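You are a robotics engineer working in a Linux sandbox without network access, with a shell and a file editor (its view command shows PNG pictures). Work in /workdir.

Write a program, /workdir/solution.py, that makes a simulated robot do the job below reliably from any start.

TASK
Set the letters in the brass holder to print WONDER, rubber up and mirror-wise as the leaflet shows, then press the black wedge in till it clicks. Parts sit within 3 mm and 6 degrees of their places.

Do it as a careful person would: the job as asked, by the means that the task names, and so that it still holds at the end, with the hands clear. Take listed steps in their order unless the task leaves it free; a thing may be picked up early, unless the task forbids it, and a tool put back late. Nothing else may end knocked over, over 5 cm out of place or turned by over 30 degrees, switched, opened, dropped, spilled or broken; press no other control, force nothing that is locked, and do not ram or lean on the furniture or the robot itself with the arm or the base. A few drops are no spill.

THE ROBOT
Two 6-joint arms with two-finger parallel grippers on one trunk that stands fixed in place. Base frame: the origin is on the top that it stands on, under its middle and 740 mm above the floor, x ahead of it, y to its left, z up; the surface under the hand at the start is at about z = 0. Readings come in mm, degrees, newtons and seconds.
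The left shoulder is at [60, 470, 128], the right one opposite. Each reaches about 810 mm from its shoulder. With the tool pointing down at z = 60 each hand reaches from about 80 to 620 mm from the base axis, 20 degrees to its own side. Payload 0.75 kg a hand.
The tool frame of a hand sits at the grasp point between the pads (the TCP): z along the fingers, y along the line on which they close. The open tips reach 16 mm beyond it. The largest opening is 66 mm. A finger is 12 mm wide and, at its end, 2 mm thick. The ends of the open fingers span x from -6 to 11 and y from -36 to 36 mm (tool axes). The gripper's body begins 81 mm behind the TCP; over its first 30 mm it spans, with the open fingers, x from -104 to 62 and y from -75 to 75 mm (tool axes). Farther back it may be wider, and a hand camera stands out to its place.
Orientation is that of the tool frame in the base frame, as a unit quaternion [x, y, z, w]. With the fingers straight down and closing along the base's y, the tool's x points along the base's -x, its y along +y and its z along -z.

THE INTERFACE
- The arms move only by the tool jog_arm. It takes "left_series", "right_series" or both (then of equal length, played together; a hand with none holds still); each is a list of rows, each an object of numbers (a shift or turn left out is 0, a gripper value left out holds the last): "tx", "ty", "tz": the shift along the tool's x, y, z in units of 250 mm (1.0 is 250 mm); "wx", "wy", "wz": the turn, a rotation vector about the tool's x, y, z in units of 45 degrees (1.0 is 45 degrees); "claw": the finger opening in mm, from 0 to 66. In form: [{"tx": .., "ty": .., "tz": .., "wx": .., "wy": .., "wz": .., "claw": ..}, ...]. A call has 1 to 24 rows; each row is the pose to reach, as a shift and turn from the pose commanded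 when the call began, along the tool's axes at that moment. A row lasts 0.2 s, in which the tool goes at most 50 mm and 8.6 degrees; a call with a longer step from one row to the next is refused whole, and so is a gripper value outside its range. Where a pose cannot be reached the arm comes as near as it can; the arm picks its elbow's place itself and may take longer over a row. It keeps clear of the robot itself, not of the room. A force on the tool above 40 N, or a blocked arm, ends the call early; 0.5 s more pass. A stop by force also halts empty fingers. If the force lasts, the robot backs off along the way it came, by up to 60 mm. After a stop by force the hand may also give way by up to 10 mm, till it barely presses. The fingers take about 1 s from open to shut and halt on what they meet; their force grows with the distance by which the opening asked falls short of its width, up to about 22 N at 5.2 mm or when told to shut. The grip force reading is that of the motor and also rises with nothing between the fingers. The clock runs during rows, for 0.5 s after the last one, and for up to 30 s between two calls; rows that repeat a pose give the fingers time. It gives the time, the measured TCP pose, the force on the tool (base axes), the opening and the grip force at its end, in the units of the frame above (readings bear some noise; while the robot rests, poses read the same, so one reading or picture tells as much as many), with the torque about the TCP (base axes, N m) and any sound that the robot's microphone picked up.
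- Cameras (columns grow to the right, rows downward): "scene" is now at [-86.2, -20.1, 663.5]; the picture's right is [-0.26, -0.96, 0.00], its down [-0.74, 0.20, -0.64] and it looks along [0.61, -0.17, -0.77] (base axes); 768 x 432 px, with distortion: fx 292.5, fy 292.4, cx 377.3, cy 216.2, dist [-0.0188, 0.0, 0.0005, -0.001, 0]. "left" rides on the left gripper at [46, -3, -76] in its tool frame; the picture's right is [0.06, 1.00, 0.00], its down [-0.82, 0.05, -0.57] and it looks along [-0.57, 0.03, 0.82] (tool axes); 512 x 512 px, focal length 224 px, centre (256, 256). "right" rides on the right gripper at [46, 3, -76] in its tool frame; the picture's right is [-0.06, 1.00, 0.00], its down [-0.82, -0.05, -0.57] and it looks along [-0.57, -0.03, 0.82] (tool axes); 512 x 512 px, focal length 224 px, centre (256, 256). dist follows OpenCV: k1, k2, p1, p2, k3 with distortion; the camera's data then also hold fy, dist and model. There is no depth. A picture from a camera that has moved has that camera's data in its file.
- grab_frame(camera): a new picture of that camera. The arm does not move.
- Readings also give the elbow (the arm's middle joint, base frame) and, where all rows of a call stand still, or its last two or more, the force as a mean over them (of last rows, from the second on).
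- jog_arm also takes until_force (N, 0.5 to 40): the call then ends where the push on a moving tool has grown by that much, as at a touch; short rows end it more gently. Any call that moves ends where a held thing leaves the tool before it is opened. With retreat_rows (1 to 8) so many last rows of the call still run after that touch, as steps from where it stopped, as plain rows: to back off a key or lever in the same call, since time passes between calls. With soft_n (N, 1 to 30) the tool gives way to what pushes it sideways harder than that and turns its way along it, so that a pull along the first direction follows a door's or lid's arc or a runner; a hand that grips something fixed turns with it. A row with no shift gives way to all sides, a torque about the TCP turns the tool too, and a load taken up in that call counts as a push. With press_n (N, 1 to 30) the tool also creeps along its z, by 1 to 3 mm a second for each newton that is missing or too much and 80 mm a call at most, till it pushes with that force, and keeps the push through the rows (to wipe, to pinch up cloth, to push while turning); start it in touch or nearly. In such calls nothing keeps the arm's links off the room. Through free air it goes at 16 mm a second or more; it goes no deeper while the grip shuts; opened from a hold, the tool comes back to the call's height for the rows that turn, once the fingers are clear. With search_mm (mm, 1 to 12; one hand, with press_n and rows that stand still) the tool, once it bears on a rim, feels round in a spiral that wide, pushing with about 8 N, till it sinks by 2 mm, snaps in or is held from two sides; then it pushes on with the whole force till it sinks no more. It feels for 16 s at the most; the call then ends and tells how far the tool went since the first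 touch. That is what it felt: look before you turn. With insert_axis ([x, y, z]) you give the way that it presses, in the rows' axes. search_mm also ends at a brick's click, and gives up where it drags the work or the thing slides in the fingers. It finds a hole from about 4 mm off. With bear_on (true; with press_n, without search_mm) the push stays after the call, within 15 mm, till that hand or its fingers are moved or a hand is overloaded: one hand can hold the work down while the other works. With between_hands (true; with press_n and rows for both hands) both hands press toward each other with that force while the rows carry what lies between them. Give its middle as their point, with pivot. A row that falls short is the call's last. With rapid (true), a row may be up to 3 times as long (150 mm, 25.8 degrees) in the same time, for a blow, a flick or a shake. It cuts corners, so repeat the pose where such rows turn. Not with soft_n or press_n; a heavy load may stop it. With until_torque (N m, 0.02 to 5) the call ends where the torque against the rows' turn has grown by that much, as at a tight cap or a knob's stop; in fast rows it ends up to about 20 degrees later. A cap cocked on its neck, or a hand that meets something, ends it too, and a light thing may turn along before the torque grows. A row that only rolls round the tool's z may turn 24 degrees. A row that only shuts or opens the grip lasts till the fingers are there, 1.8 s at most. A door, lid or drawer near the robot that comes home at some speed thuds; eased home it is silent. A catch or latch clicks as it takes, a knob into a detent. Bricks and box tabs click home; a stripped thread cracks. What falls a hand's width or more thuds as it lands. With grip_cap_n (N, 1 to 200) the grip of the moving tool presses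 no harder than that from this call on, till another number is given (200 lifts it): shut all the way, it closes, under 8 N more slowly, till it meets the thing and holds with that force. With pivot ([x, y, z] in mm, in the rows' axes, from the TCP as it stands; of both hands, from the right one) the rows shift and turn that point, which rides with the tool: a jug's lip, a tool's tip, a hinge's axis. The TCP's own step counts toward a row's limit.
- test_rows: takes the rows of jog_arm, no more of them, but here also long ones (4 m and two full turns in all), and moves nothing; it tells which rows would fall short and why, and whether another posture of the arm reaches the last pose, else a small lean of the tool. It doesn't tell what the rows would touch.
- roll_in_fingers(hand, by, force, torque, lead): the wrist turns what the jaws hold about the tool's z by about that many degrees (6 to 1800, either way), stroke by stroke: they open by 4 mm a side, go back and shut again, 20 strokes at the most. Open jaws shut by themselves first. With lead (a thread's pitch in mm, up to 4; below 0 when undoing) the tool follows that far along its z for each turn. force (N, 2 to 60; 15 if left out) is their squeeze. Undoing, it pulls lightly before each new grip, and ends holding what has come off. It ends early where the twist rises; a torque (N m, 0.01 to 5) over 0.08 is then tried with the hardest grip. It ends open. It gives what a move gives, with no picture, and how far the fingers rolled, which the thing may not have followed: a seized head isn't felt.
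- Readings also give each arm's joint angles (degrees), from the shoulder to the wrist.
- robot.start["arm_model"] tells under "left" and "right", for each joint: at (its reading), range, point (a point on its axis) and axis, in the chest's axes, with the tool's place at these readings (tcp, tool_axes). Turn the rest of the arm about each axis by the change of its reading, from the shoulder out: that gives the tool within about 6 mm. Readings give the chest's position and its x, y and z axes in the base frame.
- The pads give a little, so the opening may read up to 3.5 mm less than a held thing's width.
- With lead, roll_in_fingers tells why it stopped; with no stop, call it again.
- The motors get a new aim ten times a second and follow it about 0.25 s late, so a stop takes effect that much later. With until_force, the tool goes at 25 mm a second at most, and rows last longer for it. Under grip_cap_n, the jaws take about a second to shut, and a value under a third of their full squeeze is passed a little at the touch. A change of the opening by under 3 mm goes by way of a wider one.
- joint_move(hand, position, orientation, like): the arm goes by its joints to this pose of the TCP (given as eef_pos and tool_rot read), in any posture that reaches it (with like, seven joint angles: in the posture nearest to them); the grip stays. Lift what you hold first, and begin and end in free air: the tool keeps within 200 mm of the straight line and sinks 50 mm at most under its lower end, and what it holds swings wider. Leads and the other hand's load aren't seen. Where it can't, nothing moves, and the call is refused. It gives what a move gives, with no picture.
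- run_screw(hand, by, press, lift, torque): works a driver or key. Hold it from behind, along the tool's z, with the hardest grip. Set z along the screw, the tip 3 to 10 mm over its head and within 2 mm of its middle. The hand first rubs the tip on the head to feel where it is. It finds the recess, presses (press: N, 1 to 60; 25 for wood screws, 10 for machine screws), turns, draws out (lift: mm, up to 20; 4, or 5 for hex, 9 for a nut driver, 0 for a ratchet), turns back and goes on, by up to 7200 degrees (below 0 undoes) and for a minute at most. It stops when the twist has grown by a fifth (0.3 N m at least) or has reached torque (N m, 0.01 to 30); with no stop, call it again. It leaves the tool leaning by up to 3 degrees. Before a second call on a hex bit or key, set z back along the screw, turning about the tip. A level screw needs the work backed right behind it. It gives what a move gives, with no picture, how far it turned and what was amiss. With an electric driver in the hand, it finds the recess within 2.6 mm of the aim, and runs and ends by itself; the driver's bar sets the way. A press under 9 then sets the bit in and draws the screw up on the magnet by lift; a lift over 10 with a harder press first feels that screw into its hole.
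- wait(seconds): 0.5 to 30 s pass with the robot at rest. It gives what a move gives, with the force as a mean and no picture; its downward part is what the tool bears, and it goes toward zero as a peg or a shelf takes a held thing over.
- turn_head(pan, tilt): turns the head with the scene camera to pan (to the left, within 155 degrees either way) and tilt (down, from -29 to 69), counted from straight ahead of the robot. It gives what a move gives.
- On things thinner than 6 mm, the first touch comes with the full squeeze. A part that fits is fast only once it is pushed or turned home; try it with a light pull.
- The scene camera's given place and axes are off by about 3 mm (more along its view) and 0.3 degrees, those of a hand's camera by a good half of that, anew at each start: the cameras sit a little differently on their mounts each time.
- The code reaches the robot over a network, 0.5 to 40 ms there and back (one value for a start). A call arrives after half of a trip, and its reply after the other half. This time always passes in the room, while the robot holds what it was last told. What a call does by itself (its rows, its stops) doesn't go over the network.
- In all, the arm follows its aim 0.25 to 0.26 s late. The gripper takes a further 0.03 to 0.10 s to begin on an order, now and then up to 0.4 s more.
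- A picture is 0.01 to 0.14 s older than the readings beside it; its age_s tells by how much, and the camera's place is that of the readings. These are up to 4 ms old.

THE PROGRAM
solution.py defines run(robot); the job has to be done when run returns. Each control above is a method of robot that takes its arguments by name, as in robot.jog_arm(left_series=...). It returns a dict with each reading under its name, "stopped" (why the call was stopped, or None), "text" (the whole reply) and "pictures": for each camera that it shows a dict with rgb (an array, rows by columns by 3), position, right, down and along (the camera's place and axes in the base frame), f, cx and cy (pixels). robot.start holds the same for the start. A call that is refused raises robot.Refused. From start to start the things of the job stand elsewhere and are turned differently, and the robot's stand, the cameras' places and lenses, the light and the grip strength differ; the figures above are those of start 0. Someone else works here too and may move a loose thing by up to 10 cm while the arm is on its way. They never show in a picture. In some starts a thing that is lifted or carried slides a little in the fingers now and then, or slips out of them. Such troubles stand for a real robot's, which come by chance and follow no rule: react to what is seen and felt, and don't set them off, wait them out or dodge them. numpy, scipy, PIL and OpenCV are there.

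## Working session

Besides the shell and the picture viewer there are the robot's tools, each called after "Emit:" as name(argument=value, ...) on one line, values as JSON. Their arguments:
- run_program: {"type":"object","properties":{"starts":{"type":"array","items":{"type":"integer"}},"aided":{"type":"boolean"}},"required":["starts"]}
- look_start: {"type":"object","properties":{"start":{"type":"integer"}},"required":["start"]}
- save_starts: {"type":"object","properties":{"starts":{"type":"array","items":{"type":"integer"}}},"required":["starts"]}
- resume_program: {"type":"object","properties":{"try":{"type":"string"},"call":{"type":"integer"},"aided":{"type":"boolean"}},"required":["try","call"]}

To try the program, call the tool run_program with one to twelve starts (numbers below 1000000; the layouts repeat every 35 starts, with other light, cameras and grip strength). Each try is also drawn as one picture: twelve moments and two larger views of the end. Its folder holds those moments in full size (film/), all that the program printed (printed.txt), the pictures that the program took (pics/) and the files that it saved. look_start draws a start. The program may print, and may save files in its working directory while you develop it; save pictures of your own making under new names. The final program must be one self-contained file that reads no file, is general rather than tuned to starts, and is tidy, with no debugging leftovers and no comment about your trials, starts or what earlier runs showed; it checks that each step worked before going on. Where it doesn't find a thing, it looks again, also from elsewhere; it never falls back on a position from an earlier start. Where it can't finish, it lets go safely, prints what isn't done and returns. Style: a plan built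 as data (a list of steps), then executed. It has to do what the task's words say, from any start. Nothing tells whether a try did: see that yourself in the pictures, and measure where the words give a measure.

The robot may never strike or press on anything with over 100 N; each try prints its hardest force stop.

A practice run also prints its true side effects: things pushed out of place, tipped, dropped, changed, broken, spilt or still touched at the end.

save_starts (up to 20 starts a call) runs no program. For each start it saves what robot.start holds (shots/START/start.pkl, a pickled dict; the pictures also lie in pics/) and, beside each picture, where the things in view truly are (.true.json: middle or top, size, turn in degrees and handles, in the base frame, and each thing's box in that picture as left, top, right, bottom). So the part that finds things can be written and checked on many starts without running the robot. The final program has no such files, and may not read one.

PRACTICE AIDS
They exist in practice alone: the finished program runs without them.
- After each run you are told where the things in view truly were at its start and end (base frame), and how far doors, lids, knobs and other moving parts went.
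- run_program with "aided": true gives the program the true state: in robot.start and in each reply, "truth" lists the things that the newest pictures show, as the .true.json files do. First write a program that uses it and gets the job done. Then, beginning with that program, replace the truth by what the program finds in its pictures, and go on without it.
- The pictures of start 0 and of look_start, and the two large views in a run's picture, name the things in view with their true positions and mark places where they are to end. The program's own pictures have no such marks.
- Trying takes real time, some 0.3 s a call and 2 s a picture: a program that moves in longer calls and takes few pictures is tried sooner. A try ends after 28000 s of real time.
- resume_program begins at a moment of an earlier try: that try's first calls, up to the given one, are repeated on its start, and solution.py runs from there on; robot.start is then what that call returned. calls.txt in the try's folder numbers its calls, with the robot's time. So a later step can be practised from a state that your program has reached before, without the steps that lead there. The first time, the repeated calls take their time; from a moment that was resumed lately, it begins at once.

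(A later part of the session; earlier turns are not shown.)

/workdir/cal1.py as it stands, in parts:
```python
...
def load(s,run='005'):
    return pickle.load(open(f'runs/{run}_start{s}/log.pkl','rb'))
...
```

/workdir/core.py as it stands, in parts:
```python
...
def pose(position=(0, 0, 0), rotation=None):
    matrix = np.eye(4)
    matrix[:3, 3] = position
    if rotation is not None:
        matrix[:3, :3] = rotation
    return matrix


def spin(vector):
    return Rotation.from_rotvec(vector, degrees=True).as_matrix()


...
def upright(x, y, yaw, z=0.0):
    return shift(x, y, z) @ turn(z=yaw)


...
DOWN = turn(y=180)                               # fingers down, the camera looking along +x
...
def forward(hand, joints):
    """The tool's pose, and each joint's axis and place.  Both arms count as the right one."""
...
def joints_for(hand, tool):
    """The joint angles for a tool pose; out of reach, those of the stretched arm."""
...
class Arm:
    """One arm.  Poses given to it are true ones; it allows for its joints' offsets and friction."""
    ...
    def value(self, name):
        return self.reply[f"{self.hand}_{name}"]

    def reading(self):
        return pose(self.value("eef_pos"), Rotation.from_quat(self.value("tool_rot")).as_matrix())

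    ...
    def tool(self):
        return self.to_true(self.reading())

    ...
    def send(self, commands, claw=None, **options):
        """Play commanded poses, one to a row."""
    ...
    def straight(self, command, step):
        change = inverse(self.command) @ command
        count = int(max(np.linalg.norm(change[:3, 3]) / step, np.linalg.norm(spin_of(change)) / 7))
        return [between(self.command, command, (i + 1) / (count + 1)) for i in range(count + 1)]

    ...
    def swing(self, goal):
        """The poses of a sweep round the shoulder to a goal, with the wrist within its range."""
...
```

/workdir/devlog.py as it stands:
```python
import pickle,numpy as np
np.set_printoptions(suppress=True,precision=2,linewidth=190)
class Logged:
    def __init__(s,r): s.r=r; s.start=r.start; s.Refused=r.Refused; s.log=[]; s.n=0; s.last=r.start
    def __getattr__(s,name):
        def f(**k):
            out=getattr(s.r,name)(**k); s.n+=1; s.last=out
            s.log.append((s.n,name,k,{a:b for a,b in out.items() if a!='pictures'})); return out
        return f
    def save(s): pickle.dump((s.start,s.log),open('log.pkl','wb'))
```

View /workdir/my/a.png

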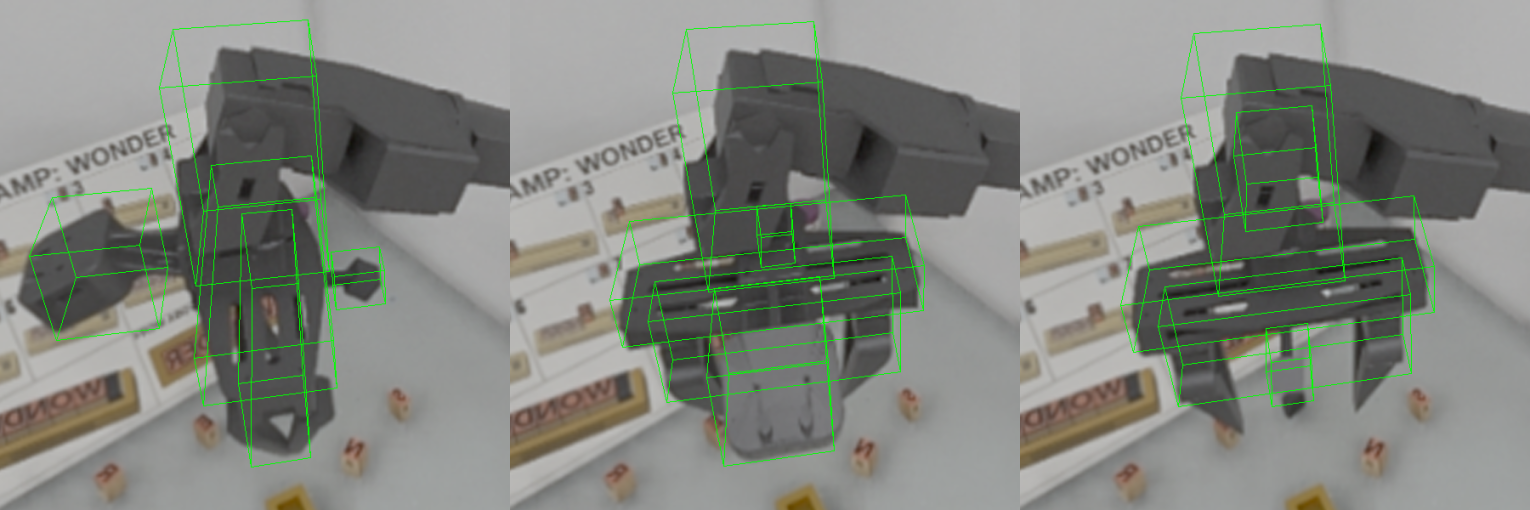

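```bash
cd /workdir && cat > g3.py <<'E'
import pickle,numpy as np,sys
from core import *
np.set_printoptions(suppress=True,precision=2,linewidth=190)
start,log=pickle.load(open(sys.argv[1],'rb'))
def rd(e): return pose(e['right_eef_pos'],Rotation.from_quat(e['right_tool_rot']).as_matrix())
cmd=rd(start); pq=joints_for('right',cmd); pc=pq
R=[]
for n,name,k,e in log:
    if name!='jog_arm': continue
    r=k['right_series'][-1]
    cmd=cmd@pose(np.array([r['tx'],r['ty'],r['tz']])*250,spin(np.array([r['wx'],r['wy'],r['wz']])*45))
    c=joints_for('right',cmd); q=joints_for('right',rd(e))
    ch=forward('right',q); J=np.c_[np.cross(ch.axes,ch.tool[:3,3]-ch.points)/1000,ch.axes]
    w=np.r_[e['right_force'],e['right_ft_torque']]
    tau=J@w
    print(n,'dq',(q-pq)[:5],'c-q',(c-q),'tau',tau,'F',w[:3],'dx',(cmd-rd(e))[:3,3])
    pc,pq=c,q
    R.append((n,c-q,tau))
for lo,hi in ((12,28),(29,45),(46,62)):
    E=np.array([r[1] for r in R if lo<=r[0]<=hi]); T=np.array([r[2] for r in R if lo<=r[0]<=hi])
    A=np.c_[E,np.ones(len(E))]
    K=np.linalg.lstsq(A,T,rcond=None)[0]
    print(K.T, (A@K-T).std(0))
E
python3 g3.py runs/007_start4/log.pkl; python3 -c "
import pickle
s,l=pickle.load(open('runs/007_start4/log.pkl','rb'))
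print(l[20][3]['text'])"
```

```text
1 dq [  2.78   6.28   6.74   0.08 -14.1 ] c-q [ 0.2  -0.05  0.82 -0.08 -0.45  0.33] tau [-0.17 -0.05 -0.21 -0.09 -0.05  0.02] F [ 0.7 -0.2  0.5] dx [-1.9 -0.3 -4. ]
4 dq [ 34.04   6.7  -31.18  -0.38  24.99] c-q [ 0.19 -0.04  0.16  0.3  -0.32 -0.22] tau [-0.01  0.12  0.67  0.03  0.32  0.03] F [-0.9 -1.7 -1.9] dx [-1.5  1.5 -0.6]
6 dq [ 0.49  0.11 -0.1  -0.3  -0.31] c-q [-0.3  -0.15  0.26  0.6  -0.01 -0.59] tau [-0.36  0.16 -0.08 -0.19 -0.09  0.01] F [1.4 0.2 0.2] dx [-0.8 -0.7 -0.5]
8 dq [-0.01 -0.04  0.3   0.21 -0.13] c-q [-0.29 -0.11 -0.04  0.38  0.13  0.15] tau [ 0.07 -0.37 -0.13  0.06  0.17 -0.01] F [-0.5 -0.6  0.8] dx [-0.1 -0.8  0.8]
9 dq [ 0.05  0.11 -0.03 -0.04  0.17] c-q [-0.34 -0.22 -0.01  0.42 -0.04 -0.  ] tau [-0.13 -0.08 -0.53 -0.1  -0.25 -0.01] F [1.1 1.2 1.5] dx [ 0.1 -0.7  1.2]
11 dq [-34.44  -6.28  31.54   0.46 -25.02] c-q [ 0.06 -0.66  0.29 -0.03 -0.14 -0.39] tau [-0.25 -0.17 -0.85 -0.24 -0.39 -0.04] F [2.4 0.2 1.3] dx [-1.4 -0.6  1.7]
12 dq [ -0.06   4.74  14.05   0.03 -19.8 ] c-q [ 0.13  0.17  0.8  -0.06 -0.46 -0.4 ] tau [-0.09 -0.35 -0.68 -0.06 -0.18  0.01] F [1.1 0.3 1.3] dx [-2.9 -1.2 -4.6]
13 dq [-3.23  1.17  0.08  3.69  0.68] c-q [-0.04 -0.04  0.03  0.21  0.22  0.03] tau [ 0.15  0.27  0.82  0.01  0.33 -0.03] F [-1.8 -0.5 -0.9] dx [-1.04  0.03  0.11]
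14 dq [ 0.28 -0.25  0.05 -0.04  0.08] c-q [-0.04 -0.92  0.5  -0.02 -0.12 -0.27] tau [-0.02 -0.29 -1.12  0.07 -0.62 -0.01] F [2.4 1.3 0.5] dx [-1.69 -1.17  2.11]
15 dq [-0.16 -0.09  0.03  0.08 -0.08] c-q [-0.16 -0.32 -0.43 -0.13  0.04  0.23] tau [ 0.04  0.21  0.28 -0.01  0.05  0.  ] F [-0.3  0.  -0.7] dx [2.82 0.08 3.55]
16 dq [-0.05 -0.   -0.04 -0.04 -0.06] c-q [-0.2   0.11  0.06 -0.02  0.02 -0.04] tau [-0.   -0.29 -0.14 -0.    0.04  0.01] F [-0.4 -0.2  0.9] dx [ 0.05 -1.11 -0.8 ]
17 dq [ 2.71  2.74 -1.22 -3.82  0.12] c-q [ 0.19  0.73 -0.63 -0.24 -0.16 -0.35] tau [-0.18  0.3   0.97 -0.04  0.44  0.02] F [-1.7 -1.6 -0.8] dx [ 3.24  2.09 -0.81]
18 dq [ 0.08  0.39  0.03 -0.08 -0.27] c-q [ 0.29  0.4  -0.04  0.07 -0.47 -0.3 ] tau [-0.27  0.05  0.5  -0.25  0.37 -0.05] F [-0.7 -1.7  0.3] dx [ 0.51  2.25 -1.93]
19 dq [ 0.33  0.19 -0.22  0.01  0.02] c-q [ 0.11  0.36 -0.48 -0.02 -0.13 -0.05] tau [-0.21  0.38  0.85 -0.12  0.35 -0.02] F [-1.  -1.5 -1. ] dx [2.42 1.95 0.32]
20 dq [-0.2   0.05  0.07  0.03 -0.02] c-q [-0.1  -0.34  0.47 -0.04 -0.08  0.13] tau [-0.04 -0.17 -0.44 -0.07 -0.23 -0.01] F [0.9 0.3 0.3] dx [-1.67 -1.68 -0.39]
21 dq [-3.48 -1.45  3.59  3.23 -4.22] c-q [-0.28 -0.63  0.28  0.45 -0.03 -0.76] tau [-0.06 -0.22 -1.22 -0.01 -0.62  0.01] F [3.  1.4 0.4] dx [-0.88 -0.45  1.89]
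22 dq [-0.29  0.15  0.05  0.31  0.  ] c-q [ 0.03  0.29 -0.1  -0.27 -0.   -0.01] tau [ 0.13  0.01  0.35  0.06  0.21 -0.  ] F [-1.2 -0.1  0.1] dx [ 0.63 -0.45 -0.99]
23 dq [ 0.06 -0.01 -0.01  0.01  0.01] c-q [ 0.15 -0.82 -0.08  0.03 -0.01  0.12] tau [ 0.15  0.04 -0.47  0.11 -0.35  0.01] F [ 1.2  1.3 -0.5] dx [0.68 1.28 4.35]
24 dq [ 0.06 -0.1   0.01 -0.03 -0.03] c-q [-0.02 -0.76 -0.1   0.07  0.03 -0.04] tau [-0.04  0.06 -0.08 -0.08 -0.17 -0.05] F [ 0.5 -0.1 -0.6] dx [0.97 0.6  4.16]
25 dq [ 4.48 -0.37  2.33 -1.92 -3.84] c-q [ 0.48 -0.61  0.45 -0.47 -0.15  0.63] tau [ 0.04 -0.12 -0.83  0.07 -0.4   0.01] F [1.9 1.4 0.2] dx [-2.  -0.1  0.9]
26 dq [ 0.49  0.14  0.12 -0.04 -0.02] c-q [ 0.08  0.33  0.41  0.03  0.02 -0.06] tau [-0.11 -0.11 -0.35 -0.05 -0.11  0.  ] F [0.9 0.1 0.4] dx [-2.84 -1.14 -3.37]
27 dq [-0.06  0.06  0.03  0.05  0.03] c-q [-0.25 -0.23 -0.07 -0.06 -0.02 -0.17] tau [-0.07  0.23 -0.21 -0.01 -0.23  0.  ] F [ 1.3  0.5 -1. ] dx [ 1.4  -0.78  1.44]
28 dq [-0.15 -0.02 -0.36 -0.02  0.02] c-q [-0.24 -0.69 -0.19  0.01 -0.01 -0.25] tau [ 0.    0.18  0.12 -0.02 -0.03 -0.03] F [ 0.2  0.  -0.7] dx [ 2.24 -0.    4.24]
29 dq [ 17.83  49.16 -78.9   -1.51  31.02] c-q [-0.12  0.11 -1.1   0.04  0.67  0.05] tau [ 0.74  0.36  1.02  0.22  0.83 -0.05] F [-3.7 -2.3 -0.4] dx [1.9 0.6 4.7]
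30 dq [-0.03 -0.49  2.07  0.02  0.3 ] c-q [ 0.3  -1.96  0.65 -0.03 -0.29 -0.31] tau [ 0.07 -0.11 -1.36  0.01 -1.27  0.  ] F [ 4.2  5.  -0.2] dx [-2.29  1.48 14.98]
31 dq [ 0.19 -0.01 -0.95 -0.44  0.58] c-q [ 0.17 -2.09  0.57  0.43 -0.58 -0.03] tau [-0.02  0.23 -0.07  0.02 -0.24 -0.01] F [ 0.6  0.6 -0.6] dx [-1.81  2.61 16.58]
32 dq [-0.04 -0.31  0.53  0.11 -0.44] c-q [ 0.32 -2.08  0.93 -0.12 -0.31 -0.03] tau [ 0.03 -0.42 -1.57  0.05 -1.29 -0.01] F [4.5 5.2 0.5] dx [-2.9   0.56 14.64]
33 dq [ 0.13 -0.12  0.13 -0.29  0.37] c-q [ 0.21 -2.18  0.88  0.28 -0.41 -0.1 ] tau [-0.08  0.19 -0.35  0.   -0.49 -0.  ] F [ 1.5  1.5 -0.6] dx [-2.85  1.19 15.76]
34 dq [ 0.53  4.54 -6.47 -0.14  2.16] c-q [ 0.25 -0.17 -0.    0.13 -0.25 -0.47] tau [0.26 0.96 1.56 0.09 1.08 0.02] F [-4.1 -4.  -1.4] dx [-1.55  2.62  1.55]
35 dq [ 0.08 -0.04 -0.72 -0.26  0.23] c-q [ 0.24 -2.34  1.16  0.25 -0.91  0.02] tau [ 0.07 -0.51 -1.34  0.03 -1.12  0.04] F [3.7 4.6 0.6] dx [-2.17  2.26 16.44]
36 dq [ 0.05 -0.49  0.61 -0.26 -0.65] c-q [ 0.28 -2.13  0.97  0.25 -0.56 -0.05] tau [-0.01 -0.19 -1.44  0.04 -1.42  0.02] F [ 4.7  5.5 -0.1] dx [-2.94  1.97 15.34]
37 dq [-0.34 -0.26  0.49  0.78  0.03] c-q [ 0.01 -0.76  0.55  0.28 -0.35 -0.14] tau [ 0.3  -0.01  0.02  0.12 -0.02 -0.01] F [-0.6  0.1 -0.1] dx [-1.03  0.49  4.42]
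38 dq [-0.9  -1.14  3.83 -0.18 -3.5 ] c-q [-0.04 -2.3   1.34  0.13 -0.8   0.14] tau [ 0.06 -0.14 -1.18  0.02 -1.08 -0.01] F [ 3.8  4.4 -0.1] dx [-0.63 -0.52 14.97]
39 dq [ 0.27 -0.14  0.34 -0.33 -0.06] c-q [ 0.1  -0.99  1.06  0.29 -0.33 -0.19] tau [ 0.55 -0.44 -0.7   0.22 -0.47 -0.01] F [0.8 2.4 0.6] dx [-2.92 -0.37  3.92]
40 dq [-0.01  0.05  0.72 -0.05 -0.13] c-q [-0.08  0.06  0.44  0.01 -0.26 -0.02] tau [ 0.35 -0.32 -0.14  0.14  0.07 -0.  ] F [-0.5  0.4  0.7] dx [-0.02 -1.18 -2.86]
41 dq [ 0.01 -0.05 -0.99 -0.27  0.37] c-q [ 0.03 -2.23  0.52  0.23 -0.76 -0.14] tau [-0.62  0.55 -0.16 -0.25 -0.47  0.  ] F [ 2.4  1.  -1.2] dx [ 0.57  2.26 18.64]
42 dq [ 1.27 -1.21  4.02 -1.83 -3.65] c-q [ 0.07 -2.03  1.03  0.05 -0.69 -0.52] tau [ 0.11 -0.02 -1.44 -0.01 -1.37 -0.02] F [ 4.5  5.4 -0.6] dx [-0.67  0.45 13.87]
43 dq [ 0.02  0.73  0.26 -0.09  0.37] c-q [ 0.15 -0.48  0.96  0.18 -0.76  0.15] tau [ 0.01  0.75  1.32  0.02  0.83 -0.02] F [-3.  -3.5 -1. ] dx [-2.16  0.69 -0.48]
44 dq [-0.02  0.17 -1.59  0.08  0.78] c-q [ 0.24 -2.61  1.58  0.01 -1.16 -0.08] tau [-0.2   0.47  0.42 -0.07  0.12 -0.04] F [-0.3 -1.  -0.9] dx [-1.8   1.42 16.6 ]
45 dq [-0.01 -0.61  0.77 -0.02 -0.73] c-q [ 0.28 -2.49  1.8   0.11 -1.1   0.27] tau [-0.18 -0.32 -1.41 -0.09 -1.17  0.03] F [4.3 4.5 0.1] dx [-3.19  0.89 14.23]
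46 dq [  9.39 -50.88  71.11   2.81 -19.66] c-q [ 0.33 -1.36  1.02  0.4  -0.25  0.3 ] tau [-0.1   0.02 -0.39 -0.13 -0.21 -0.04] F [1.1 0.9 0. ] dx [-4.7 -2.3  1.9]
47 dq [-0.11 -3.76  2.44  0.39 -1.88] c-q [-0.4  -1.12  0.91  0.74 -0.46 -0.84] tau [ 0.   -0.06 -0.75 -0.09 -0.4  -0.02] F [1.2 1.9 0.2] dx [-1.95 -2.54  1.  ]
48 dq [-0.01  0.94  0.24 -0.17  0.21] c-q [-0.31  0.14  0.02  0.39  0.19 -0.78] tau [-0.22 -0.22 -0.28 -0.07 -0.12  0.03] F [ 0.7 -0.2  0.5] dx [-0.21 -0.88 -0.8 ]
49 dq [ 0.26  0.38 -0.09 -0.18 -0.12] c-q [ 0.05 -0.17 -0.01  0.4  -0.16 -0.47] tau [ 0.15 -0.06 -0.06  0.13  0.05  0.01] F [-0.5  0.3  0.4] dx [-0.91  1.37  0.89]
50 dq [-0.31 -1.57  0.05  0.53 -0.05] c-q [-0.54 -0.82 -0.16  0.8  -0.23 -0.84] tau [ 0.22  0.35  0.08  0.04 -0.1  -0.04] F [-0.1  1.1 -1.1] dx [1.19 1.69 4.84]
51 dq [-3.51  3.63 -0.37  3.5  -0.12] c-q [-0.29  0.09 -0.34  0.66 -0.16 -0.41] tau [-0.05  0.21  0.86 -0.07  0.52  0.02] F [-1.  -1.9 -0.1] dx [1.01 2.52 1.21]
52 dq [ 0.17  0.2  -0.36  0.   -0.02] c-q [ 0.08 -0.06 -0.06  0.27 -0.26 -0.14] tau [0.02 0.23 0.96 0.   0.46 0.02] F [-1.4 -2.  -0.6] dx [-0.25  1.75  0.61]
53 dq [-0.04 -0.84  0.4  -0.1   0.03] c-q [-0.36 -1.1   0.82  0.37 -0.32 -0.94] tau [ 0.12 -0.02 -0.85  0.15 -0.51 -0.01] F [ 1.1  2.5 -0.2] dx [-1.17 -2.84  1.54]
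54 dq [ 0.08  0.64 -0.13 -0.09 -0.09] c-q [ 0.07  0.1  -0.24  0.36 -0.2  -0.46] tau [-0.03  0.42  1.37 -0.04  0.68  0.01] F [-1.6 -2.7 -0.9] dx [-0.04  2.52  0.67]
55 dq [ 1.4  -1.35  3.21 -2.16 -5.14] c-q [ 0.04 -0.86  0.59  0.52 -0.38 -0.54] tau [-0.1  -0.09 -0.92 -0.04 -0.48 -0.02] F [1.8 2.1 0.1] dx [-2.31 -0.44  1.42]
56 dq [-0.13  0.55  0.03  0.6  -0.24] c-q [-0.05  0.04 -0.37  0.73  0.04 -0.27] tau [-0.04 -0.01  0.56 -0.09  0.38 -0.02] F [-0.8 -1.7  0.4] dx [-0.41  2.81  1.57]
57 dq [ 0.1   0.29 -0.46 -0.12  0.56] c-q [ 0.08 -0.1  -0.19  0.56  0.04 -0.32] tau [-0.14  0.33  0.98 -0.09  0.36 -0.  ] F [-0.7 -2.1 -1.1] dx [-1.11  2.06  1.39]
58 dq [ 0.12 -0.52  0.53  0.   -0.33] c-q [ 0.05 -0.85  0.27  0.43  0.12 -0.59] tau [-0.15 -0.06 -0.6  -0.02 -0.3   0.03] F [1.3 1.3 0.1] dx [-2.   -0.32  2.85]
59 dq [ 3.1   0.14  1.75 -2.23 -3.01] c-q [ 0.5   0.42  0.31  0.1  -0.29  0.52] tau [-0.1  -0.26 -0.22 -0.03  0.09  0.03] F [ 0.2 -0.2  1.3] dx [-3.    0.1  -3.37]
60 dq [ 0.31  0.45  0.05 -0.19 -0.  ] c-q [ 0.41  0.13  0.    0.61 -0.15  0.16] tau [ 0.03 -0.1   0.59  0.02  0.37  0.  ] F [-1.2 -1.9  0.6] dx [-3.03  2.11 -0.6 ]
61 dq [ 0.13 -0.52  0.08  0.15 -0.07] c-q [ 0.45 -0.61 -0.38  0.26 -0.09  0.02] tau [-0.    0.58  0.27 -0.02 -0.23 -0.01] F [ 0.5  0.8 -2.6] dx [-0.97  4.26  4.69]
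62 dq [ 0.15  0.35 -0.05 -0.22 -0.12] c-q [-0.14  0.19 -0.37  0.64 -0.04 -0.47] tau [ 0.04  0.34  0.93  0.01  0.38 -0.03] F [-1.  -1.7 -0.9] dx [0.11 2.54 0.77]
[[ 0.06 -0.07  0.07 -0.15  0.51  0.01 -0.01]
 [ 0.14  0.03 -0.49  0.2   0.07  0.14  0.07]
 [ 0.03  0.73 -1.1   0.77 -0.11  0.69  0.16]
 [ 0.13 -0.08  0.07 -0.34  0.48 -0.18 -0.03]
 [-0.04  0.48 -0.41  0.43 -0.25  0.4   0.07]
 [ 0.    0.    0.02 -0.09  0.06 -0.04 -0.01]] [0.07 0.11 0.25 0.04 0.12 0.02]
[[-0.25  0.16  0.43  0.16  0.84 -0.09  0.44]
 [ 0.72  0.15 -1.03 -0.04 -1.5  -0.21  0.21]
 [ 1.36  0.82 -1.7   0.5  -2.62  0.42  0.63]
 [-0.01  0.07  0.19  0.14  0.35 -0.01  0.15]
 [ 0.89  0.73 -1.12  0.32 -1.77  0.48  0.54]
 [ 0.08  0.   -0.    0.04 -0.01  0.   -0.02]] [0.14 0.27 0.53 0.05 0.4  0.02]
[[-0.06 -0.08 -0.19 -0.   -0.46 -0.02 -0.1 ]
 [-0.05 -0.4  -0.75 -0.26 -0.49  0.06  0.11]
 [-0.21  0.22 -1.17  0.34 -0.72  0.46  0.24]
 [ 0.08  0.   -0.05 -0.14 -0.17 -0.14 -0.02]
 [-0.2   0.37 -0.3   0.34 -0.3   0.32  0.12]
 [ 0.01  0.03  0.02 -0.07  0.03 -0.03  0.03]] [0.08 0.12 0.37 0.06 0.18 0.01]
clock: 23.6
left_eef_pos: [396.3, 469.9, 262.2]
left_tool_rot: [0.0, 1.0, 0.003, -0.006]
left_force: [1.3, -0.7, 1.5]
left_ft_torque: [-0.04, 0.04, -0.02]
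left_grip_width: 66.1
left_grasp_force: 0.2
left_joint angles: [0.2, -3.6, 0.0, 87.8, -0.3, 96.6, 0.1]
left_elbow: [100.0, 470.1, 431.0]
right_eef_pos: [305.1, -337.7, 80.4]
right_tool_rot: [-0.202, 0.979, 0.021, -0.013]
right_force: [3.0, 1.4, 0.4]
right_ft_torque: [-0.04, 0.03, -0.01]
right_grip_width: 66.1
right_grasp_force: 0.0
right_joint angles: [26.4, -6.8, 0.0, 127.5, 3.2, 60.3, 1.4]
right_elbow: [81.1, -460.0, 433.1]
right joints allow a turn about the tool's z of: [170.0, -170.0]
chest position: [-0.1, -0.1, 128.1]
chest axes: [[1.0, 0.0, 0.0], [0.0, 1.0, 0.0], [0.0, 0.0, 1.0]]
head pan, tilt: [-40.0, 30.0]
```

```bash
cd /workdir && cat > solution.py <<'E'
import sys; sys.path.insert(0,'/workdir')
from core import *
from devlog import *
def run(robot):
    robot=Logged(robot)
    try: go(robot)
    finally: robot.save()
def go(robot):
    a=Arm(robot,'right')
    a.send(a.swing(upright(300,-330,0,200)@DOWN))
    for p in ([400,-60,110],[300,-330,110]):
        g=upright(p[0],p[1],20,p[2])@DOWN; a.send(a.swing(g))
        q0=joints_for('right',g)
        def to(d,tag):
            c=q0+d
            a.send(a.straight(forward('right',c).tool,40))
            q=joints_for('right',a.reading()); print(tag,'c',d,'q',q-q0,'F',a.value('force'),a.value('ft_torque'))
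        def hold(n=2,t=0.5):
            for i in range(n):
                a.reply=robot.wait(seconds=t); q=joints_for('right',a.reading()); print('   wait q',q-q0,'F',a.value('force'),a.value('ft_torque'))
        hold(2)
        for j in (1,2,4,0):
            e=np.eye(6)[j]
            for v in (-4,0):
                to(e*v,'step'); hold(2)
            for v in list(np.arange(-0.4,-3.3,-0.4))+list(np.arange(-2.8,0.1,0.4)) if j in (1,2) else list(np.arange(-0.2,-1.3,-0.2))+list(np.arange(-1,0.1,0.2)):
                to(e*v,'stair')
            hold(1,3)
E
```

```text
(no output)
```

Emit:
run_program(starts=[4])

```text
start 4: the program ran to its end; ended at 161 s after 175 calls; force stops 0; side effects: none; picture: runs/008_start4/film.png
truly, at the start (base frame, mm): brass letter holder middle [253.0, -241.0, 12.0], turned 169.0 degrees; letter r stamp middle [452.0, -135.0, 16.0], turned -163.0 degrees; letter e stamp middle [444.0, -234.0, 16.0], turned -78.0 degrees; letter d stamp middle [407.0, -78.0, 16.0], turned 22.0 degrees; letter n stamp middle [318.0, -334.0, 16.0], turned 27.0 degrees; letter o stamp middle [343.0, -109.0, 16.0], turned 58.0 degrees; letter w stamp middle [323.0, 42.0, 16.0], turned -32.0 degrees; locking wedge middle [430.0, -308.0, 14.0], turned -169.0 degrees; shrine column middle [423.0, 395.0, 69.0], turned -90.0 degrees; shrine column middle [423.0, 335.0, 69.0], turned -90.0 degrees; letter s stamp middle [338.0, -410.0, 16.0], turned -90.0 degrees; shrine plinth middle [318.0, 545.0, 10.0], turned -90.0 degrees; column stand middle [423.0, 365.0, 10.0], turned -90.0 degrees; leaflet middle [626.0, 545.0, 133.0], turned -90.0 degrees; shrine roof middle [298.0, 320.0, 22.0], turned -90.0 degrees; brass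 finial middle [413.0, 270.0, 15.0], turned -90.0 degrees
truly, at the end (base frame, mm): brass letter holder middle [253.0, -241.0, 12.0], turned 169.0 degrees; letter r stamp middle [452.0, -135.0, 16.0], turned -163.0 degrees; letter e stamp middle [444.0, -234.0, 16.0], turned -78.0 degrees; letter d stamp middle [407.0, -78.0, 16.0], turned 22.0 degrees; letter n stamp middle [318.0, -334.0, 16.0], turned 27.0 degrees; letter o stamp middle [343.0, -109.0, 16.0], turned 58.0 degrees; letter w stamp middle [323.0, 42.0, 16.0], turned -32.0 degrees; locking wedge middle [430.0, -308.0, 14.0], turned -169.0 degrees; letter s stamp middle [338.0, -410.0, 16.0], turned -90.0 degrees; shrine column middle [423.0, 395.0, 69.0], turned -90.0 degrees; shrine column middle [423.0, 335.0, 69.0], turned -90.0 degrees; shrine plinth middle [318.0, 545.0, 10.0], turned -90.0 degrees; column stand middle [423.0, 365.0, 10.0], turned -90.0 degrees; leaflet middle [626.0, 545.0, 133.0], turned -90.0 degrees; shrine roof middle [298.0, 320.0, 22.0], turned -90.0 degrees; leaflet middle [603.0, -211.0, 133.0], turned -90.0 degrees
  -0.  -0.  -0.4 -0. ] q [-0.15  0.06 -0.06 -0.22 -0.54 -0.09] F [-1.2, 0.3, -0.3] [0.05, -0.05, -0.02]
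stair c [-0.  -0.  -0.  -0.  -0.2 -0. ] q [-0.1   0.13 -0.13 -0.17 -0.43 -0.06] F [-0.6, 0.2, -0.1] [0.04, -0.07, 0.02]
stair c [-0. -0. -0. -0. -0. -0.] q [-0.09  0.11 -0.11 -0.17 -0.43 -0.05] F [-0.7, 0.1, -0.2] [0.01, -0.04, 0.0]
   wait q [ 0.04  0.09 -0.09 -0.04 -0.11  0.03] F [0.3, 0.3, -0.3] [0.0, -0.1, 0.0]
step c [-4. -0. -0. -0. -0. -0.] q [-3.63  0.24 -0.23  0.   -0.02  0.05] F [1.0, 1.3, 0.1] [-0.03, 0.04, -0.01]
   wait q [-3.74  0.24 -0.21  0.   -0.04  0.16] F [1.4, -0.6, 0.8] [-0.03, 0.01, 0.01]
   wait q [-3.75  0.23 -0.17  0.   -0.06  0.16] F [0.9, 0.7, 0.2] [0.0, 0.05, 0.02]
step c [0. 0. 0. 0. 0. 0.] q [-0.06  0.07 -0.03  0.   -0.04  0.13] F [0.3, 0.1, -0.2] [-0.02, -0.03, -0.04]
   wait q [-0.03  0.13 -0.09  0.04  0.07  0.03] F [0.4, -0.3, -0.8] [0.05, -0.03, 0.0]
   wait q [-0.03  0.13 -0.09  0.04  0.07  0.03] F [0.8, -1.0, 0.1] [0.02, 0.0, -0.04]
stair c [-0.2 -0.  -0.  -0.  -0.  -0. ] q [-0.03  0.13 -0.09  0.04  0.07 -0.09] F [0.6, 0.6, -0.6] [0.03, 0.0, 0.01]
stair c [-0.4 -0.  -0.  -0.  -0.  -0. ] q [-0.31  0.15 -0.12  0.04  0.07 -0.14] F [-0.3, 1.2, -0.1] [0.07, -0.03, 0.01]
stair c [-0.6 -0.  -0.  -0.  -0.  -0. ] q [-0.63  0.13 -0.11  0.04  0.09 -0.1 ] F [-1.3, 0.5, 0.3] [0.03, -0.01, 0.02]
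stair c [-0.8 -0.  -0.  -0.  -0.  -0. ] q [-0.85  0.15 -0.11  0.04  0.07 -0.1 ] F [-2.2, -0.5, -0.3] [0.06, -0.06, 0.01]
stair c [-1. -0. -0. -0. -0. -0.] q [-1.08  0.18 -0.12  0.04  0.05 -0.09] F [-0.9, 0.5, -0.2] [-0.02, 0.05, 0.01]
stair c [-1.2 -0.  -0.  -0.  -0.  -0. ] q [-1.05  0.1  -0.06  0.   -0.04 -0.05] F [-1.5, -1.2, -0.1] [-0.01, 0.06, 0.01]
stair c [-1. -0. -0. -0. -0. -0.] q [-1.06  0.11 -0.07  0.   -0.04 -0.06] F [-0.4, -0.5, -0.7] [0.06, -0.05, -0.05]
stair c [-0.8 -0.  -0.  -0.  -0.  -0. ] q [-0.95  0.13 -0.09  0.   -0.04  0.05] F [-0.9, -0.2, -0.2] [0.04, -0.07, -0.02]
stair c [-0.6 -0.  -0.  -0.  -0.  -0. ] q [-0.9   0.16 -0.14  0.   -0.02 -0.13] F [-1.3, -0.5, -0.9] [0.05, -0.1, 0.03]
stair c [-0.4 -0.  -0.  -0.  -0.  -0. ] q [-0.62  0.15 -0.15  0.    0.   -0.07] F [-0.3, -0.5, 0.6] [0.03, -0.04, -0.01]
stair c [-0.2 -0.  -0.  -0.  -0.  -0. ] q [-0.4   0.13 -0.15  0.    0.02  0.15] F [1.2, -0.3, -0.1] [0.02, -0.06, 0.01]
stair c [-0. -0. -0. -0. -0. -0.] q [-0.32  0.12 -0.15  0.    0.02  0.09] F [-0.4, -0.4, -0.5] [0.03, -0.02, -0.01]
   wait q [-0.3   0.14 -0.21  0.    0.07  0.01] F [-0.9, -0.4, -0.3] [0.03, -0.05, 0.0]
```

```bash
cd /workdir && head -92 runs/008_start4/printed.txt | sed 's/-0\. /0  /g; s/  */ /g' | cut -c1-130
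```

```text
 wait q [-0.28 0.21 -0.38 -0.19 0.48 -0.08] F [-3.8, -4.1, -1.1] [0.08, -0.03, -0.04]
 wait q [-0.27 0.24 -0.42 -0.19 0.49 -0.07] F [-2.6, -3.6, -1.3] [0.06, -0.01, -0.02]
step c [0 -4. 0 0 0 -0.] q [-0.3 -1.83 -1.05 -0.25 0.98 -0.11] F [1.0, 0.1, -1.0] [0.08, -0.03, -0.02]
 wait q [-0.29 -1.93 -1.07 -0.25 1.1 -0.1 ] F [0.7, 0.2, -1.5] [0.06, -0.05, 0.0]
 wait q [-0.33 -1.96 -1.1 -0.16 1.1 -0.13] F [0.5, -0.6, -0.9] [0.04, -0.04, -0.01]
step c [0. 0. 0. 0. 0. 0.] q [-0.32 -0.26 -0.28 -0.22 0.28 -0.12] F [1.3, 0.6, 1.3] [-0.05, 0.03, -0.02]
 wait q [-0.28 -0.26 -0.13 -0.22 0.13 -0.08] F [-0.2, 0.4, 0.3] [-0.08, 0.03, -0.03]
 wait q [-0.29 -0.28 -0.04 -0.22 0.06 -0.09] F [0.7, 0.7, 2.2] [-0.08, 0.02, 0.0]
stair c [0 -0.4 0 0 0 0 ] q [-0.27 -0.12 -0.02 -0.25 0.2 -0.06] F [1.7, 0.9, 0.3] [-0.06, 0.06, 0.02]
stair c [0 -0.8 0 0 0 0 ] q [-0.28 -0.19 0 -0.26 0.42 -0.08] F [-2.4, -2.7, -1.3] [0.06, 0.0, 0.03]
stair c [0 -1.2 0 0 0 0 ] q [-0.26 -0.14 -0.32 -0.24 0.36 -0.06] F [2.6, 2.0, -0.1] [-0.06, 0.04, -0.05]
stair c [0 -1.6 0 0 0 0 ] q [-0.26 -0.13 -0.48 -0.24 0.51 -0.06] F [-0.6, -0.7, -0.2] [0.02, -0.03, -0.01]
stair c [0 -2. 0 0 0 -0.] q [-0.26 -0.31 -0.31 -0.21 0.2 0.05] F [4.1, 5.0, 0.7] [-0.07, 0.02, 0.04]
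stair c [0 -2.4 0 0 0 0 ] q [-0.23 -0.39 -0.29 -0.21 0.25 0.08] F [2.3, 2.6, -0.5] [0.04, 0.01, -0.04]
stair c [0 -2.8 0 0 0 0 ] q [-0.14 -0.8 -0.55 -0.26 0.51 0.17] F [3.3, 2.6, 1.1] [-0.03, 0.04, -0.02]
stair c [0 -3.2 0 0 0 0 ] q [-0.05 -0.94 -0.76 -0.33 0.77 0.15] F [0.5, 0.5, -2.1] [0.1, -0.05, -0.01]
stair c [0 -2.8 0 0 0 0 ] q [-0.02 -0.92 -0.76 -0.39 0.52 0.18] F [3.9, 4.1, 0.5] [-0.01, 0.09, 0.01]
stair c [0 -2.4 0 0 0 0 ] q [-0.02 -1.08 -0.5 -0.41 0.58 0.18] F [-2.1, -1.2, -1.4] [0.03, -0.09, 0.03]
stair c [0 -2. 0 0 0 -0.] q [-0.03 -1.22 -0.32 -0.37 0.04 0.18] F [2.8, 2.7, 1.7] [-0.07, 0.05, 0.02]
stair c [0 -1.6 0 0 0 0 ] q [-0.02 -1.1 -0.51 -0.38 0.28 0.18] F [0.8, 1.0, 1.6] [-0.05, 0.05, 0.02]
stair c [0 -1.2 0 0 0 0 ] q [ 0.01 -1. -0.5 -0.32 0.41 0.21] F [-1.3, -2.2, -0.7] [0.05, -0.07, -0.02]
stair c [0 -0.8 0 0 0 0 ] q [0 -0.71 -0.59 -0.32 0.22 0.2 ] F [0.0, 0.8, 0.9] [-0.07, 0.01, -0.01]
stair c [0 -0.4 0 0 0 0 ] q [-0.03 -0.14 -0.54 -0.22 0.42 0.17] F [-2.0, -2.3, 0.3] [-0.01, 0.03, 0.02]
stair c [0 0 0 0 0 -0.] q [-0.02 0.25 -0.38 -0.26 0.36 0.19] F [-1.8, -2.5, -0.7] [0.03, -0.08, 0.01]
 wait q [-0.05 0.37 -0.55 -0.19 0.49 0.15] F [-2.1, -1.8, -0.2] [0.03, -0.02, -0.01]
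step c [0 0 -4. 0 0 -0.] q [-0.05 0.64 -4.34 -0.09 0.77 0.26] F [-2.7, -2.3, 0.4] [-0.03, 0.09, 0.01]
 wait q [-0.01 0.62 -4.35 -0.17 0.71 0.29] F [-2.0, -3.3, -0.9] [-0.04, 0.07, 0.01]
 wait q [-0.02 0.66 -4.45 -0.17 0.77 0.29] F [-2.1, -3.4, -0.7] [-0.05, 0.05, -0.02]
step c [0. 0. 0. 0. 0. 0.] q [-0.01 0.58 -1.25 -0.16 0.65 0.19] F [1.2, 2.7, 0.6] [-0.07, 0.02, 0.02]
 wait q [-0.02 0.57 -1.02 -0.17 0.59 0.18] F [1.2, 1.5, 1.1] [-0.03, 0.02, -0.01]
 wait q [-0.02 0.57 -0.97 -0.17 0.54 0.18] F [0.4, 0.5, 1.0] [-0.08, 0.04, 0.01]
stair c [0 0 -0.4 0 0 0 ] q [-0.05 0.62 -1.1 -0.1 0.72 0.15] F [-4.0, -3.8, -1.3] [0.07, -0.06, 0.01]
stair c [0 0 -0.8 0 0 0 ] q [-0.03 0.91 -1.8 -0.31 0.7 0.17] F [0.5, 0.7, 0.4] [-0.06, 0.08, -0.01]
stair c [0 0 -1.2 0 0 0 ] q [-0.01 0.87 -1.92 -0.38 0.77 0.19] F [-2.7, -3.4, -1.7] [0.03, -0.08, -0.02]
stair c [0 0 -1.6 0 0 0 ] q [-0.01 0.87 -2.36 -0.42 0.65 0.19] F [-0.3, -1.1, -0.5] [-0.11, 0.08, 0.03]
stair c [0 0 -2. 0 0 -0.] q [-0.01 0.92 -2.94 -0.39 0.86 0.19] F [-2.5, -1.9, -0.2] [0.02, 0.01, 0.0]
stair c [0 0 -2.4 0 0 0 ] q [-0.04 0.96 -3.82 -0.27 1.13 0.16] F [-1.4, -0.9, -0.2] [-0.07, 0.05, -0.02]
stair c [0 0 -2.8 0 0 0 ] q [-0.03 1.04 -3.96 -0.32 0.79 0.16] F [1.4, 2.4, 1.0] [-0.1, 0.0, 0.0]
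stair c [0 0 -3.2 0 0 0 ] q [-0.02 0.98 -4.2 -0.3 0.92 0.18] F [-2.2, -2.9, -1.1] [0.07, -0.05, -0.01]
stair c [0 0 -2.8 0 0 0 ] q [-0.02 0.98 -3.84 -0.3 0.56 0.18] F [0.7, 2.1, 0.4] [0.0, -0.01, 0.0]
stair c [0 0 -2.4 0 0 0 ] q [-0.04 0.96 -2.8 -0.27 0.11 0.16] F [0.3, 0.7, 0.1] [0.05, -0.04, -0.03]
stair c [0 0 -2. 0 0 -0.] q [-0.02 0.96 -2.8 -0.38 0.5 0.18] F [-1.4, -0.1, -0.5] [0.04, -0.06, 0.02]
stair c [0 0 -1.6 0 0 0 ] q [-0.02 0.92 -2.71 -0.38 0.45 0.18] F [1.2, 1.2, 0.7] [0.03, 0.02, 0.0]
stair c [0 0 -1.2 0 0 0 ] q [ 0.02 1.03 -2.41 -0.51 0.61 0.23] F [1.7, 1.9, 0.4] [0.03, 0.01, -0.02]
stair c [0 0 -0.8 0 0 0 ] q [-0.04 0.95 -1.52 -0.31 0.38 0.17] F [3.2, 2.9, 1.4] [-0.03, 0.05, -0.01]
stair c [0 0 -0.4 0 0 0 ] q [-0.05 0.93 -1.07 -0.34 0.27 0.16] F [1.8, 2.4, 0.4] [-0.01, 0.02, -0.03]
stair c [0 0 0 0 0 -0.] q [-0.01 1.06 -0.94 -0.38 0.49 0.2 ] F [1.0, 1.9, 0.6] [-0.02, 0.04, 0.01]
 wait q [-0.02 1.01 -0.78 -0.38 0.39 0.19] F [0.9, 0.9, 0.6] [-0.03, 0.04, -0.01]
step c [0 0 0 0 -4. -0.] q [-0.05 0.99 -1.09 -0.29 -2.37 0.16] F [-2.0, -2.7, -0.6] [-0.02, 0.04, -0.01]
 wait q [-0.06 0.98 -1.2 -0.28 -2.41 0.15] F [-0.9, -3.3, -1.2] [-0.04, 0.07, 0.01]
 wait q [-0.03 0.98 -1.2 -0.35 -2.49 0.18] F [-1.9, -2.3, -0.7] [-0.04, 0.05, -0.02]
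step c [0. 0. 0. 0. 0. 0.] q [-0.06 0.87 -0.97 -0.35 0.4 0.15] F [0.2, -0.5, -0.6] [0.03, -0.03, 0.0]
 wait q [-0.05 0.91 -1.04 -0.36 0.59 0.16] F [-1.1, 0.2, -0.4] [0.05, -0.02, 0.0]
 wait q [-0.05 0.91 -1.04 -0.36 0.59 0.16] F [-0.1, -0.5, 0.0] [0.06, -0.03, -0.02]
stair c [0 0 0 0 -0.2 0 ] q [-0.04 0.89 -1.01 -0.36 0.58 0.17] F [-0.1, -0.2, -0.2] [0.05, -0.06, 0.01]
stair c [0 0 0 0 -0.4 0 ] q [-0.04 0.89 -1.01 -0.36 0.58 0.17] F [0.1, -0.3, 0.6] [-0.08, 0.01, 0.01]
stair c [0 0 0 0 -0.6 0 ] q [-0.05 0.79 -0.84 -0.34 0.18 0.16] F [1.2, 0.7, 0.6] [-0.09, 0.0, -0.02]
stair c [0 0 0 0 -0.8 0 ] q [-0.05 0.99 -1.18 -0.25 0.26 0.15] F [-2.6, -3.7, -1.5] [0.04, -0.04, 0.01]
stair c [0 0 0 0 -1. -0.] q [-0.05 0.99 -1.19 -0.24 0.1 0.15] F [-0.9, 0.5, 0.6] [-0.06, 0.01, -0.02]
stair c [0 0 0 0 -1.2 0 ] q [-0.03 0.96 -1.15 -0.3 -0.17 0.18] F [1.1, 1.3, 1.7] [-0.07, 0.01, 0.02]
stair c [0 0 0 0 -1. -0.] q [-0.03 0.97 -1.13 -0.3 -0.19 0.18] F [1.2, 1.0, 0.5] [-0.06, 0.06, 0.02]
stair c [0 0 0 0 -0.8 0 ] q [-0.04 0.91 -0.65 -0.31 -0.45 0.17] F [1.7, 3.0, 1.1] [-0.04, 0.03, 0.0]
stair c [0 0 0 0 -0.6 0 ] q [-0.07 0.86 -0.54 -0.24 -0.42 0.13] F [0.2, 0.2, -0.3] [0.08, -0.03, 0.0]
stair c [0 0 0 0 -0.4 0 ] q [-0.04 0.89 -0.6 -0.32 -0.32 0.17] F [1.3, 2.7, 0.3] [0.03, -0.02, 0.01]
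stair c [0 0 0 0 -0.2 0 ] q [-0.03 1.03 -0.79 -0.34 -0.11 0.18] F [1.9, 2.0, 0.1] [0.08, -0.03, 0.0]
stair c [0 0 0 0 0 -0.] q [-0.02 1.02 -0.74 -0.34 -0.14 0.19] F [1.8, 1.6, 0.4] [0.04, -0.02, -0.02]
 wait q [ 0. 0.99 -0.71 -0.39 0.5 0.21] F [-0.7, -1.4, -0.2] [0.03, 0.0, -0.02]
step c [-4. 0 0 0 0 -0.] q [-4.42 1.02 0.03 -0.19 -0.17 -0.15] F [3.9, 2.8, 0.7] [-0.01, 0.09, 0.02]
 wait q [-4.32 1.08 -0.09 -0.19 -0.12 -0.18] F [2.7, 3.1, 1.1] [-0.09, 0.03, 0.0]
 wait q [-4.31 1.06 -0.05 -0.19 -0.13 -0.17] F [2.3, 1.5, 0.3] [-0.05, 0.04, -0.01]
step c [0. 0. 0. 0. 0. 0.] q [ 0.13 1.03 -0.05 -0.18 0.22 -0.03] F [-1.7, -0.5, -0.1] [-0.02, -0.14, -0.03]
 wait q [ 0.02 0.98 0.03 -0.09 0.13 -0.01] F [-1.3, -1.5, -1.3] [0.03, -0.03, -0.01]
 wait q [ 0.01 0.84 0.24 -0.08 -0.1 -0.02] F [-1.1, -1.3, -1.1] [0.05, -0.07, -0.01]
stair c [-0.2 0 0 0 0 0 ] q [-0.12 0.93 0.04 -0.25 0.15 0.08] F [-1.6, -1.5, -1.3] [0.05, 0.04, 0.03]
stair c [-0.4 0 0 0 0 0 ] q [-0.21 0.83 0.1 -0.33 0.1 0.11] F [-0.6, -1.6, -0.8] [0.04, -0.03, -0.02]
stair c [-0.6 0 0 0 0 0 ] q [-0.31 0.9 -0.03 -0.33 0.16 0.12] F [-0.2, -1.3, -0.1] [0.03, 0.04, -0.03]
stair c [-0.8 0 0 0 0 0 ] q [-0.68 0.94 -0.45 -0.33 0.54 0 ] F [-2.4, -2.4, -0.8] [0.03, -0.07, -0.01]
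stair c [-1. 0 0 0 0 -0.] q [-0.85 0.9 -0.49 -0.34 0.62 0.06] F [-2.5, -3.1, -0.8] [0.06, -0.06, -0.01]
stair c [-1.2 0 0 0 0 0 ] q [-1.16 0.95 -0.83 -0.25 0.83 -0.03] F [-2.5, -2.1, -1.0] [0.05, -0.07, 0.0]
stair c [-1. 0 0 0 0 -0.] q [-1.17 0.94 -0.82 -0.16 0.75 -0.05] F [0.1, 1.4, 0.5] [-0.08, 0.0, -0.02]
stair c [-0.8 0 0 0 0 0 ] q [-1.1 0.87 -0.68 -0.24 0.61 0.03] F [-2.5, -2.7, 0.0] [0.08, -0.07, 0.01]
stair c [-0.6 0 0 0 0 0 ] q [-0.93 0.86 -0.68 -0.23 0.62 -0.03] F [0.1, 1.4, 1.1] [-0.09, 0.0, 0.01]
stair c [-0.4 0 0 0 0 0 ] q [-0.76 0.93 -0.77 -0.15 0.56 -0.09] F [1.0, 2.2, 0.1] [-0.05, 0.04, 0.02]
stair c [-0.2 0 0 0 0 0 ] q [-0.51 0.86 -0.65 -0.14 0.51 0.04] F [-1.8, -0.3, -0.7] [0.01, -0.03, 0.02]
stair c [0 0 0 0 0 -0.] q [-0.42 0.88 -0.67 -0.14 0.51 0 ] F [2.4, 1.5, 0.5] [-0.09, 0.02, 0.0]
 wait q [-0.41 0.85 -0.59 -0.14 0.46 0.02] F [0.0, 0.3, 0.5] [-0.07, -0.03, 0.03]
 wait q [-0.38 0.68 -0.52 0.21 0.39 -0.5 ] F [2.7, 1.9, 0.5] [-0.08, 0.05, -0.02]
 wait q [-0.37 0.67 -0.5 0.21 0.36 -0.49] F [1.1, 1.8, 1.0] [-0.05, 0.05, 0.02]
step c [0 -4. 0 0 0 -0.] q [-0.2 -3.23 -0.43 0.09 0.21 -0.17] F [1.6, 0.8, -1.5] [0.03, -0.07, 0.02]
 wait q [-0.17 -3.24 -0.44 0.09 0.23 -0.14] F [1.4, 1.2, -0.9] [0.08, -0.01, 0.02]
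 wait q [-0.17 -3.25 -0.45 0.09 0.25 -0.14] F [1.8, 1.5, -0.2] [0.05, -0.03, 0.0]
step c [0. 0. 0. 0. 0. 0.] q [-0.09 -0.19 -0.45 -0.13 0.32 -0.07] F [0.2, 0.3, 1.2] [-0.03, 0.06, -0.04]
```

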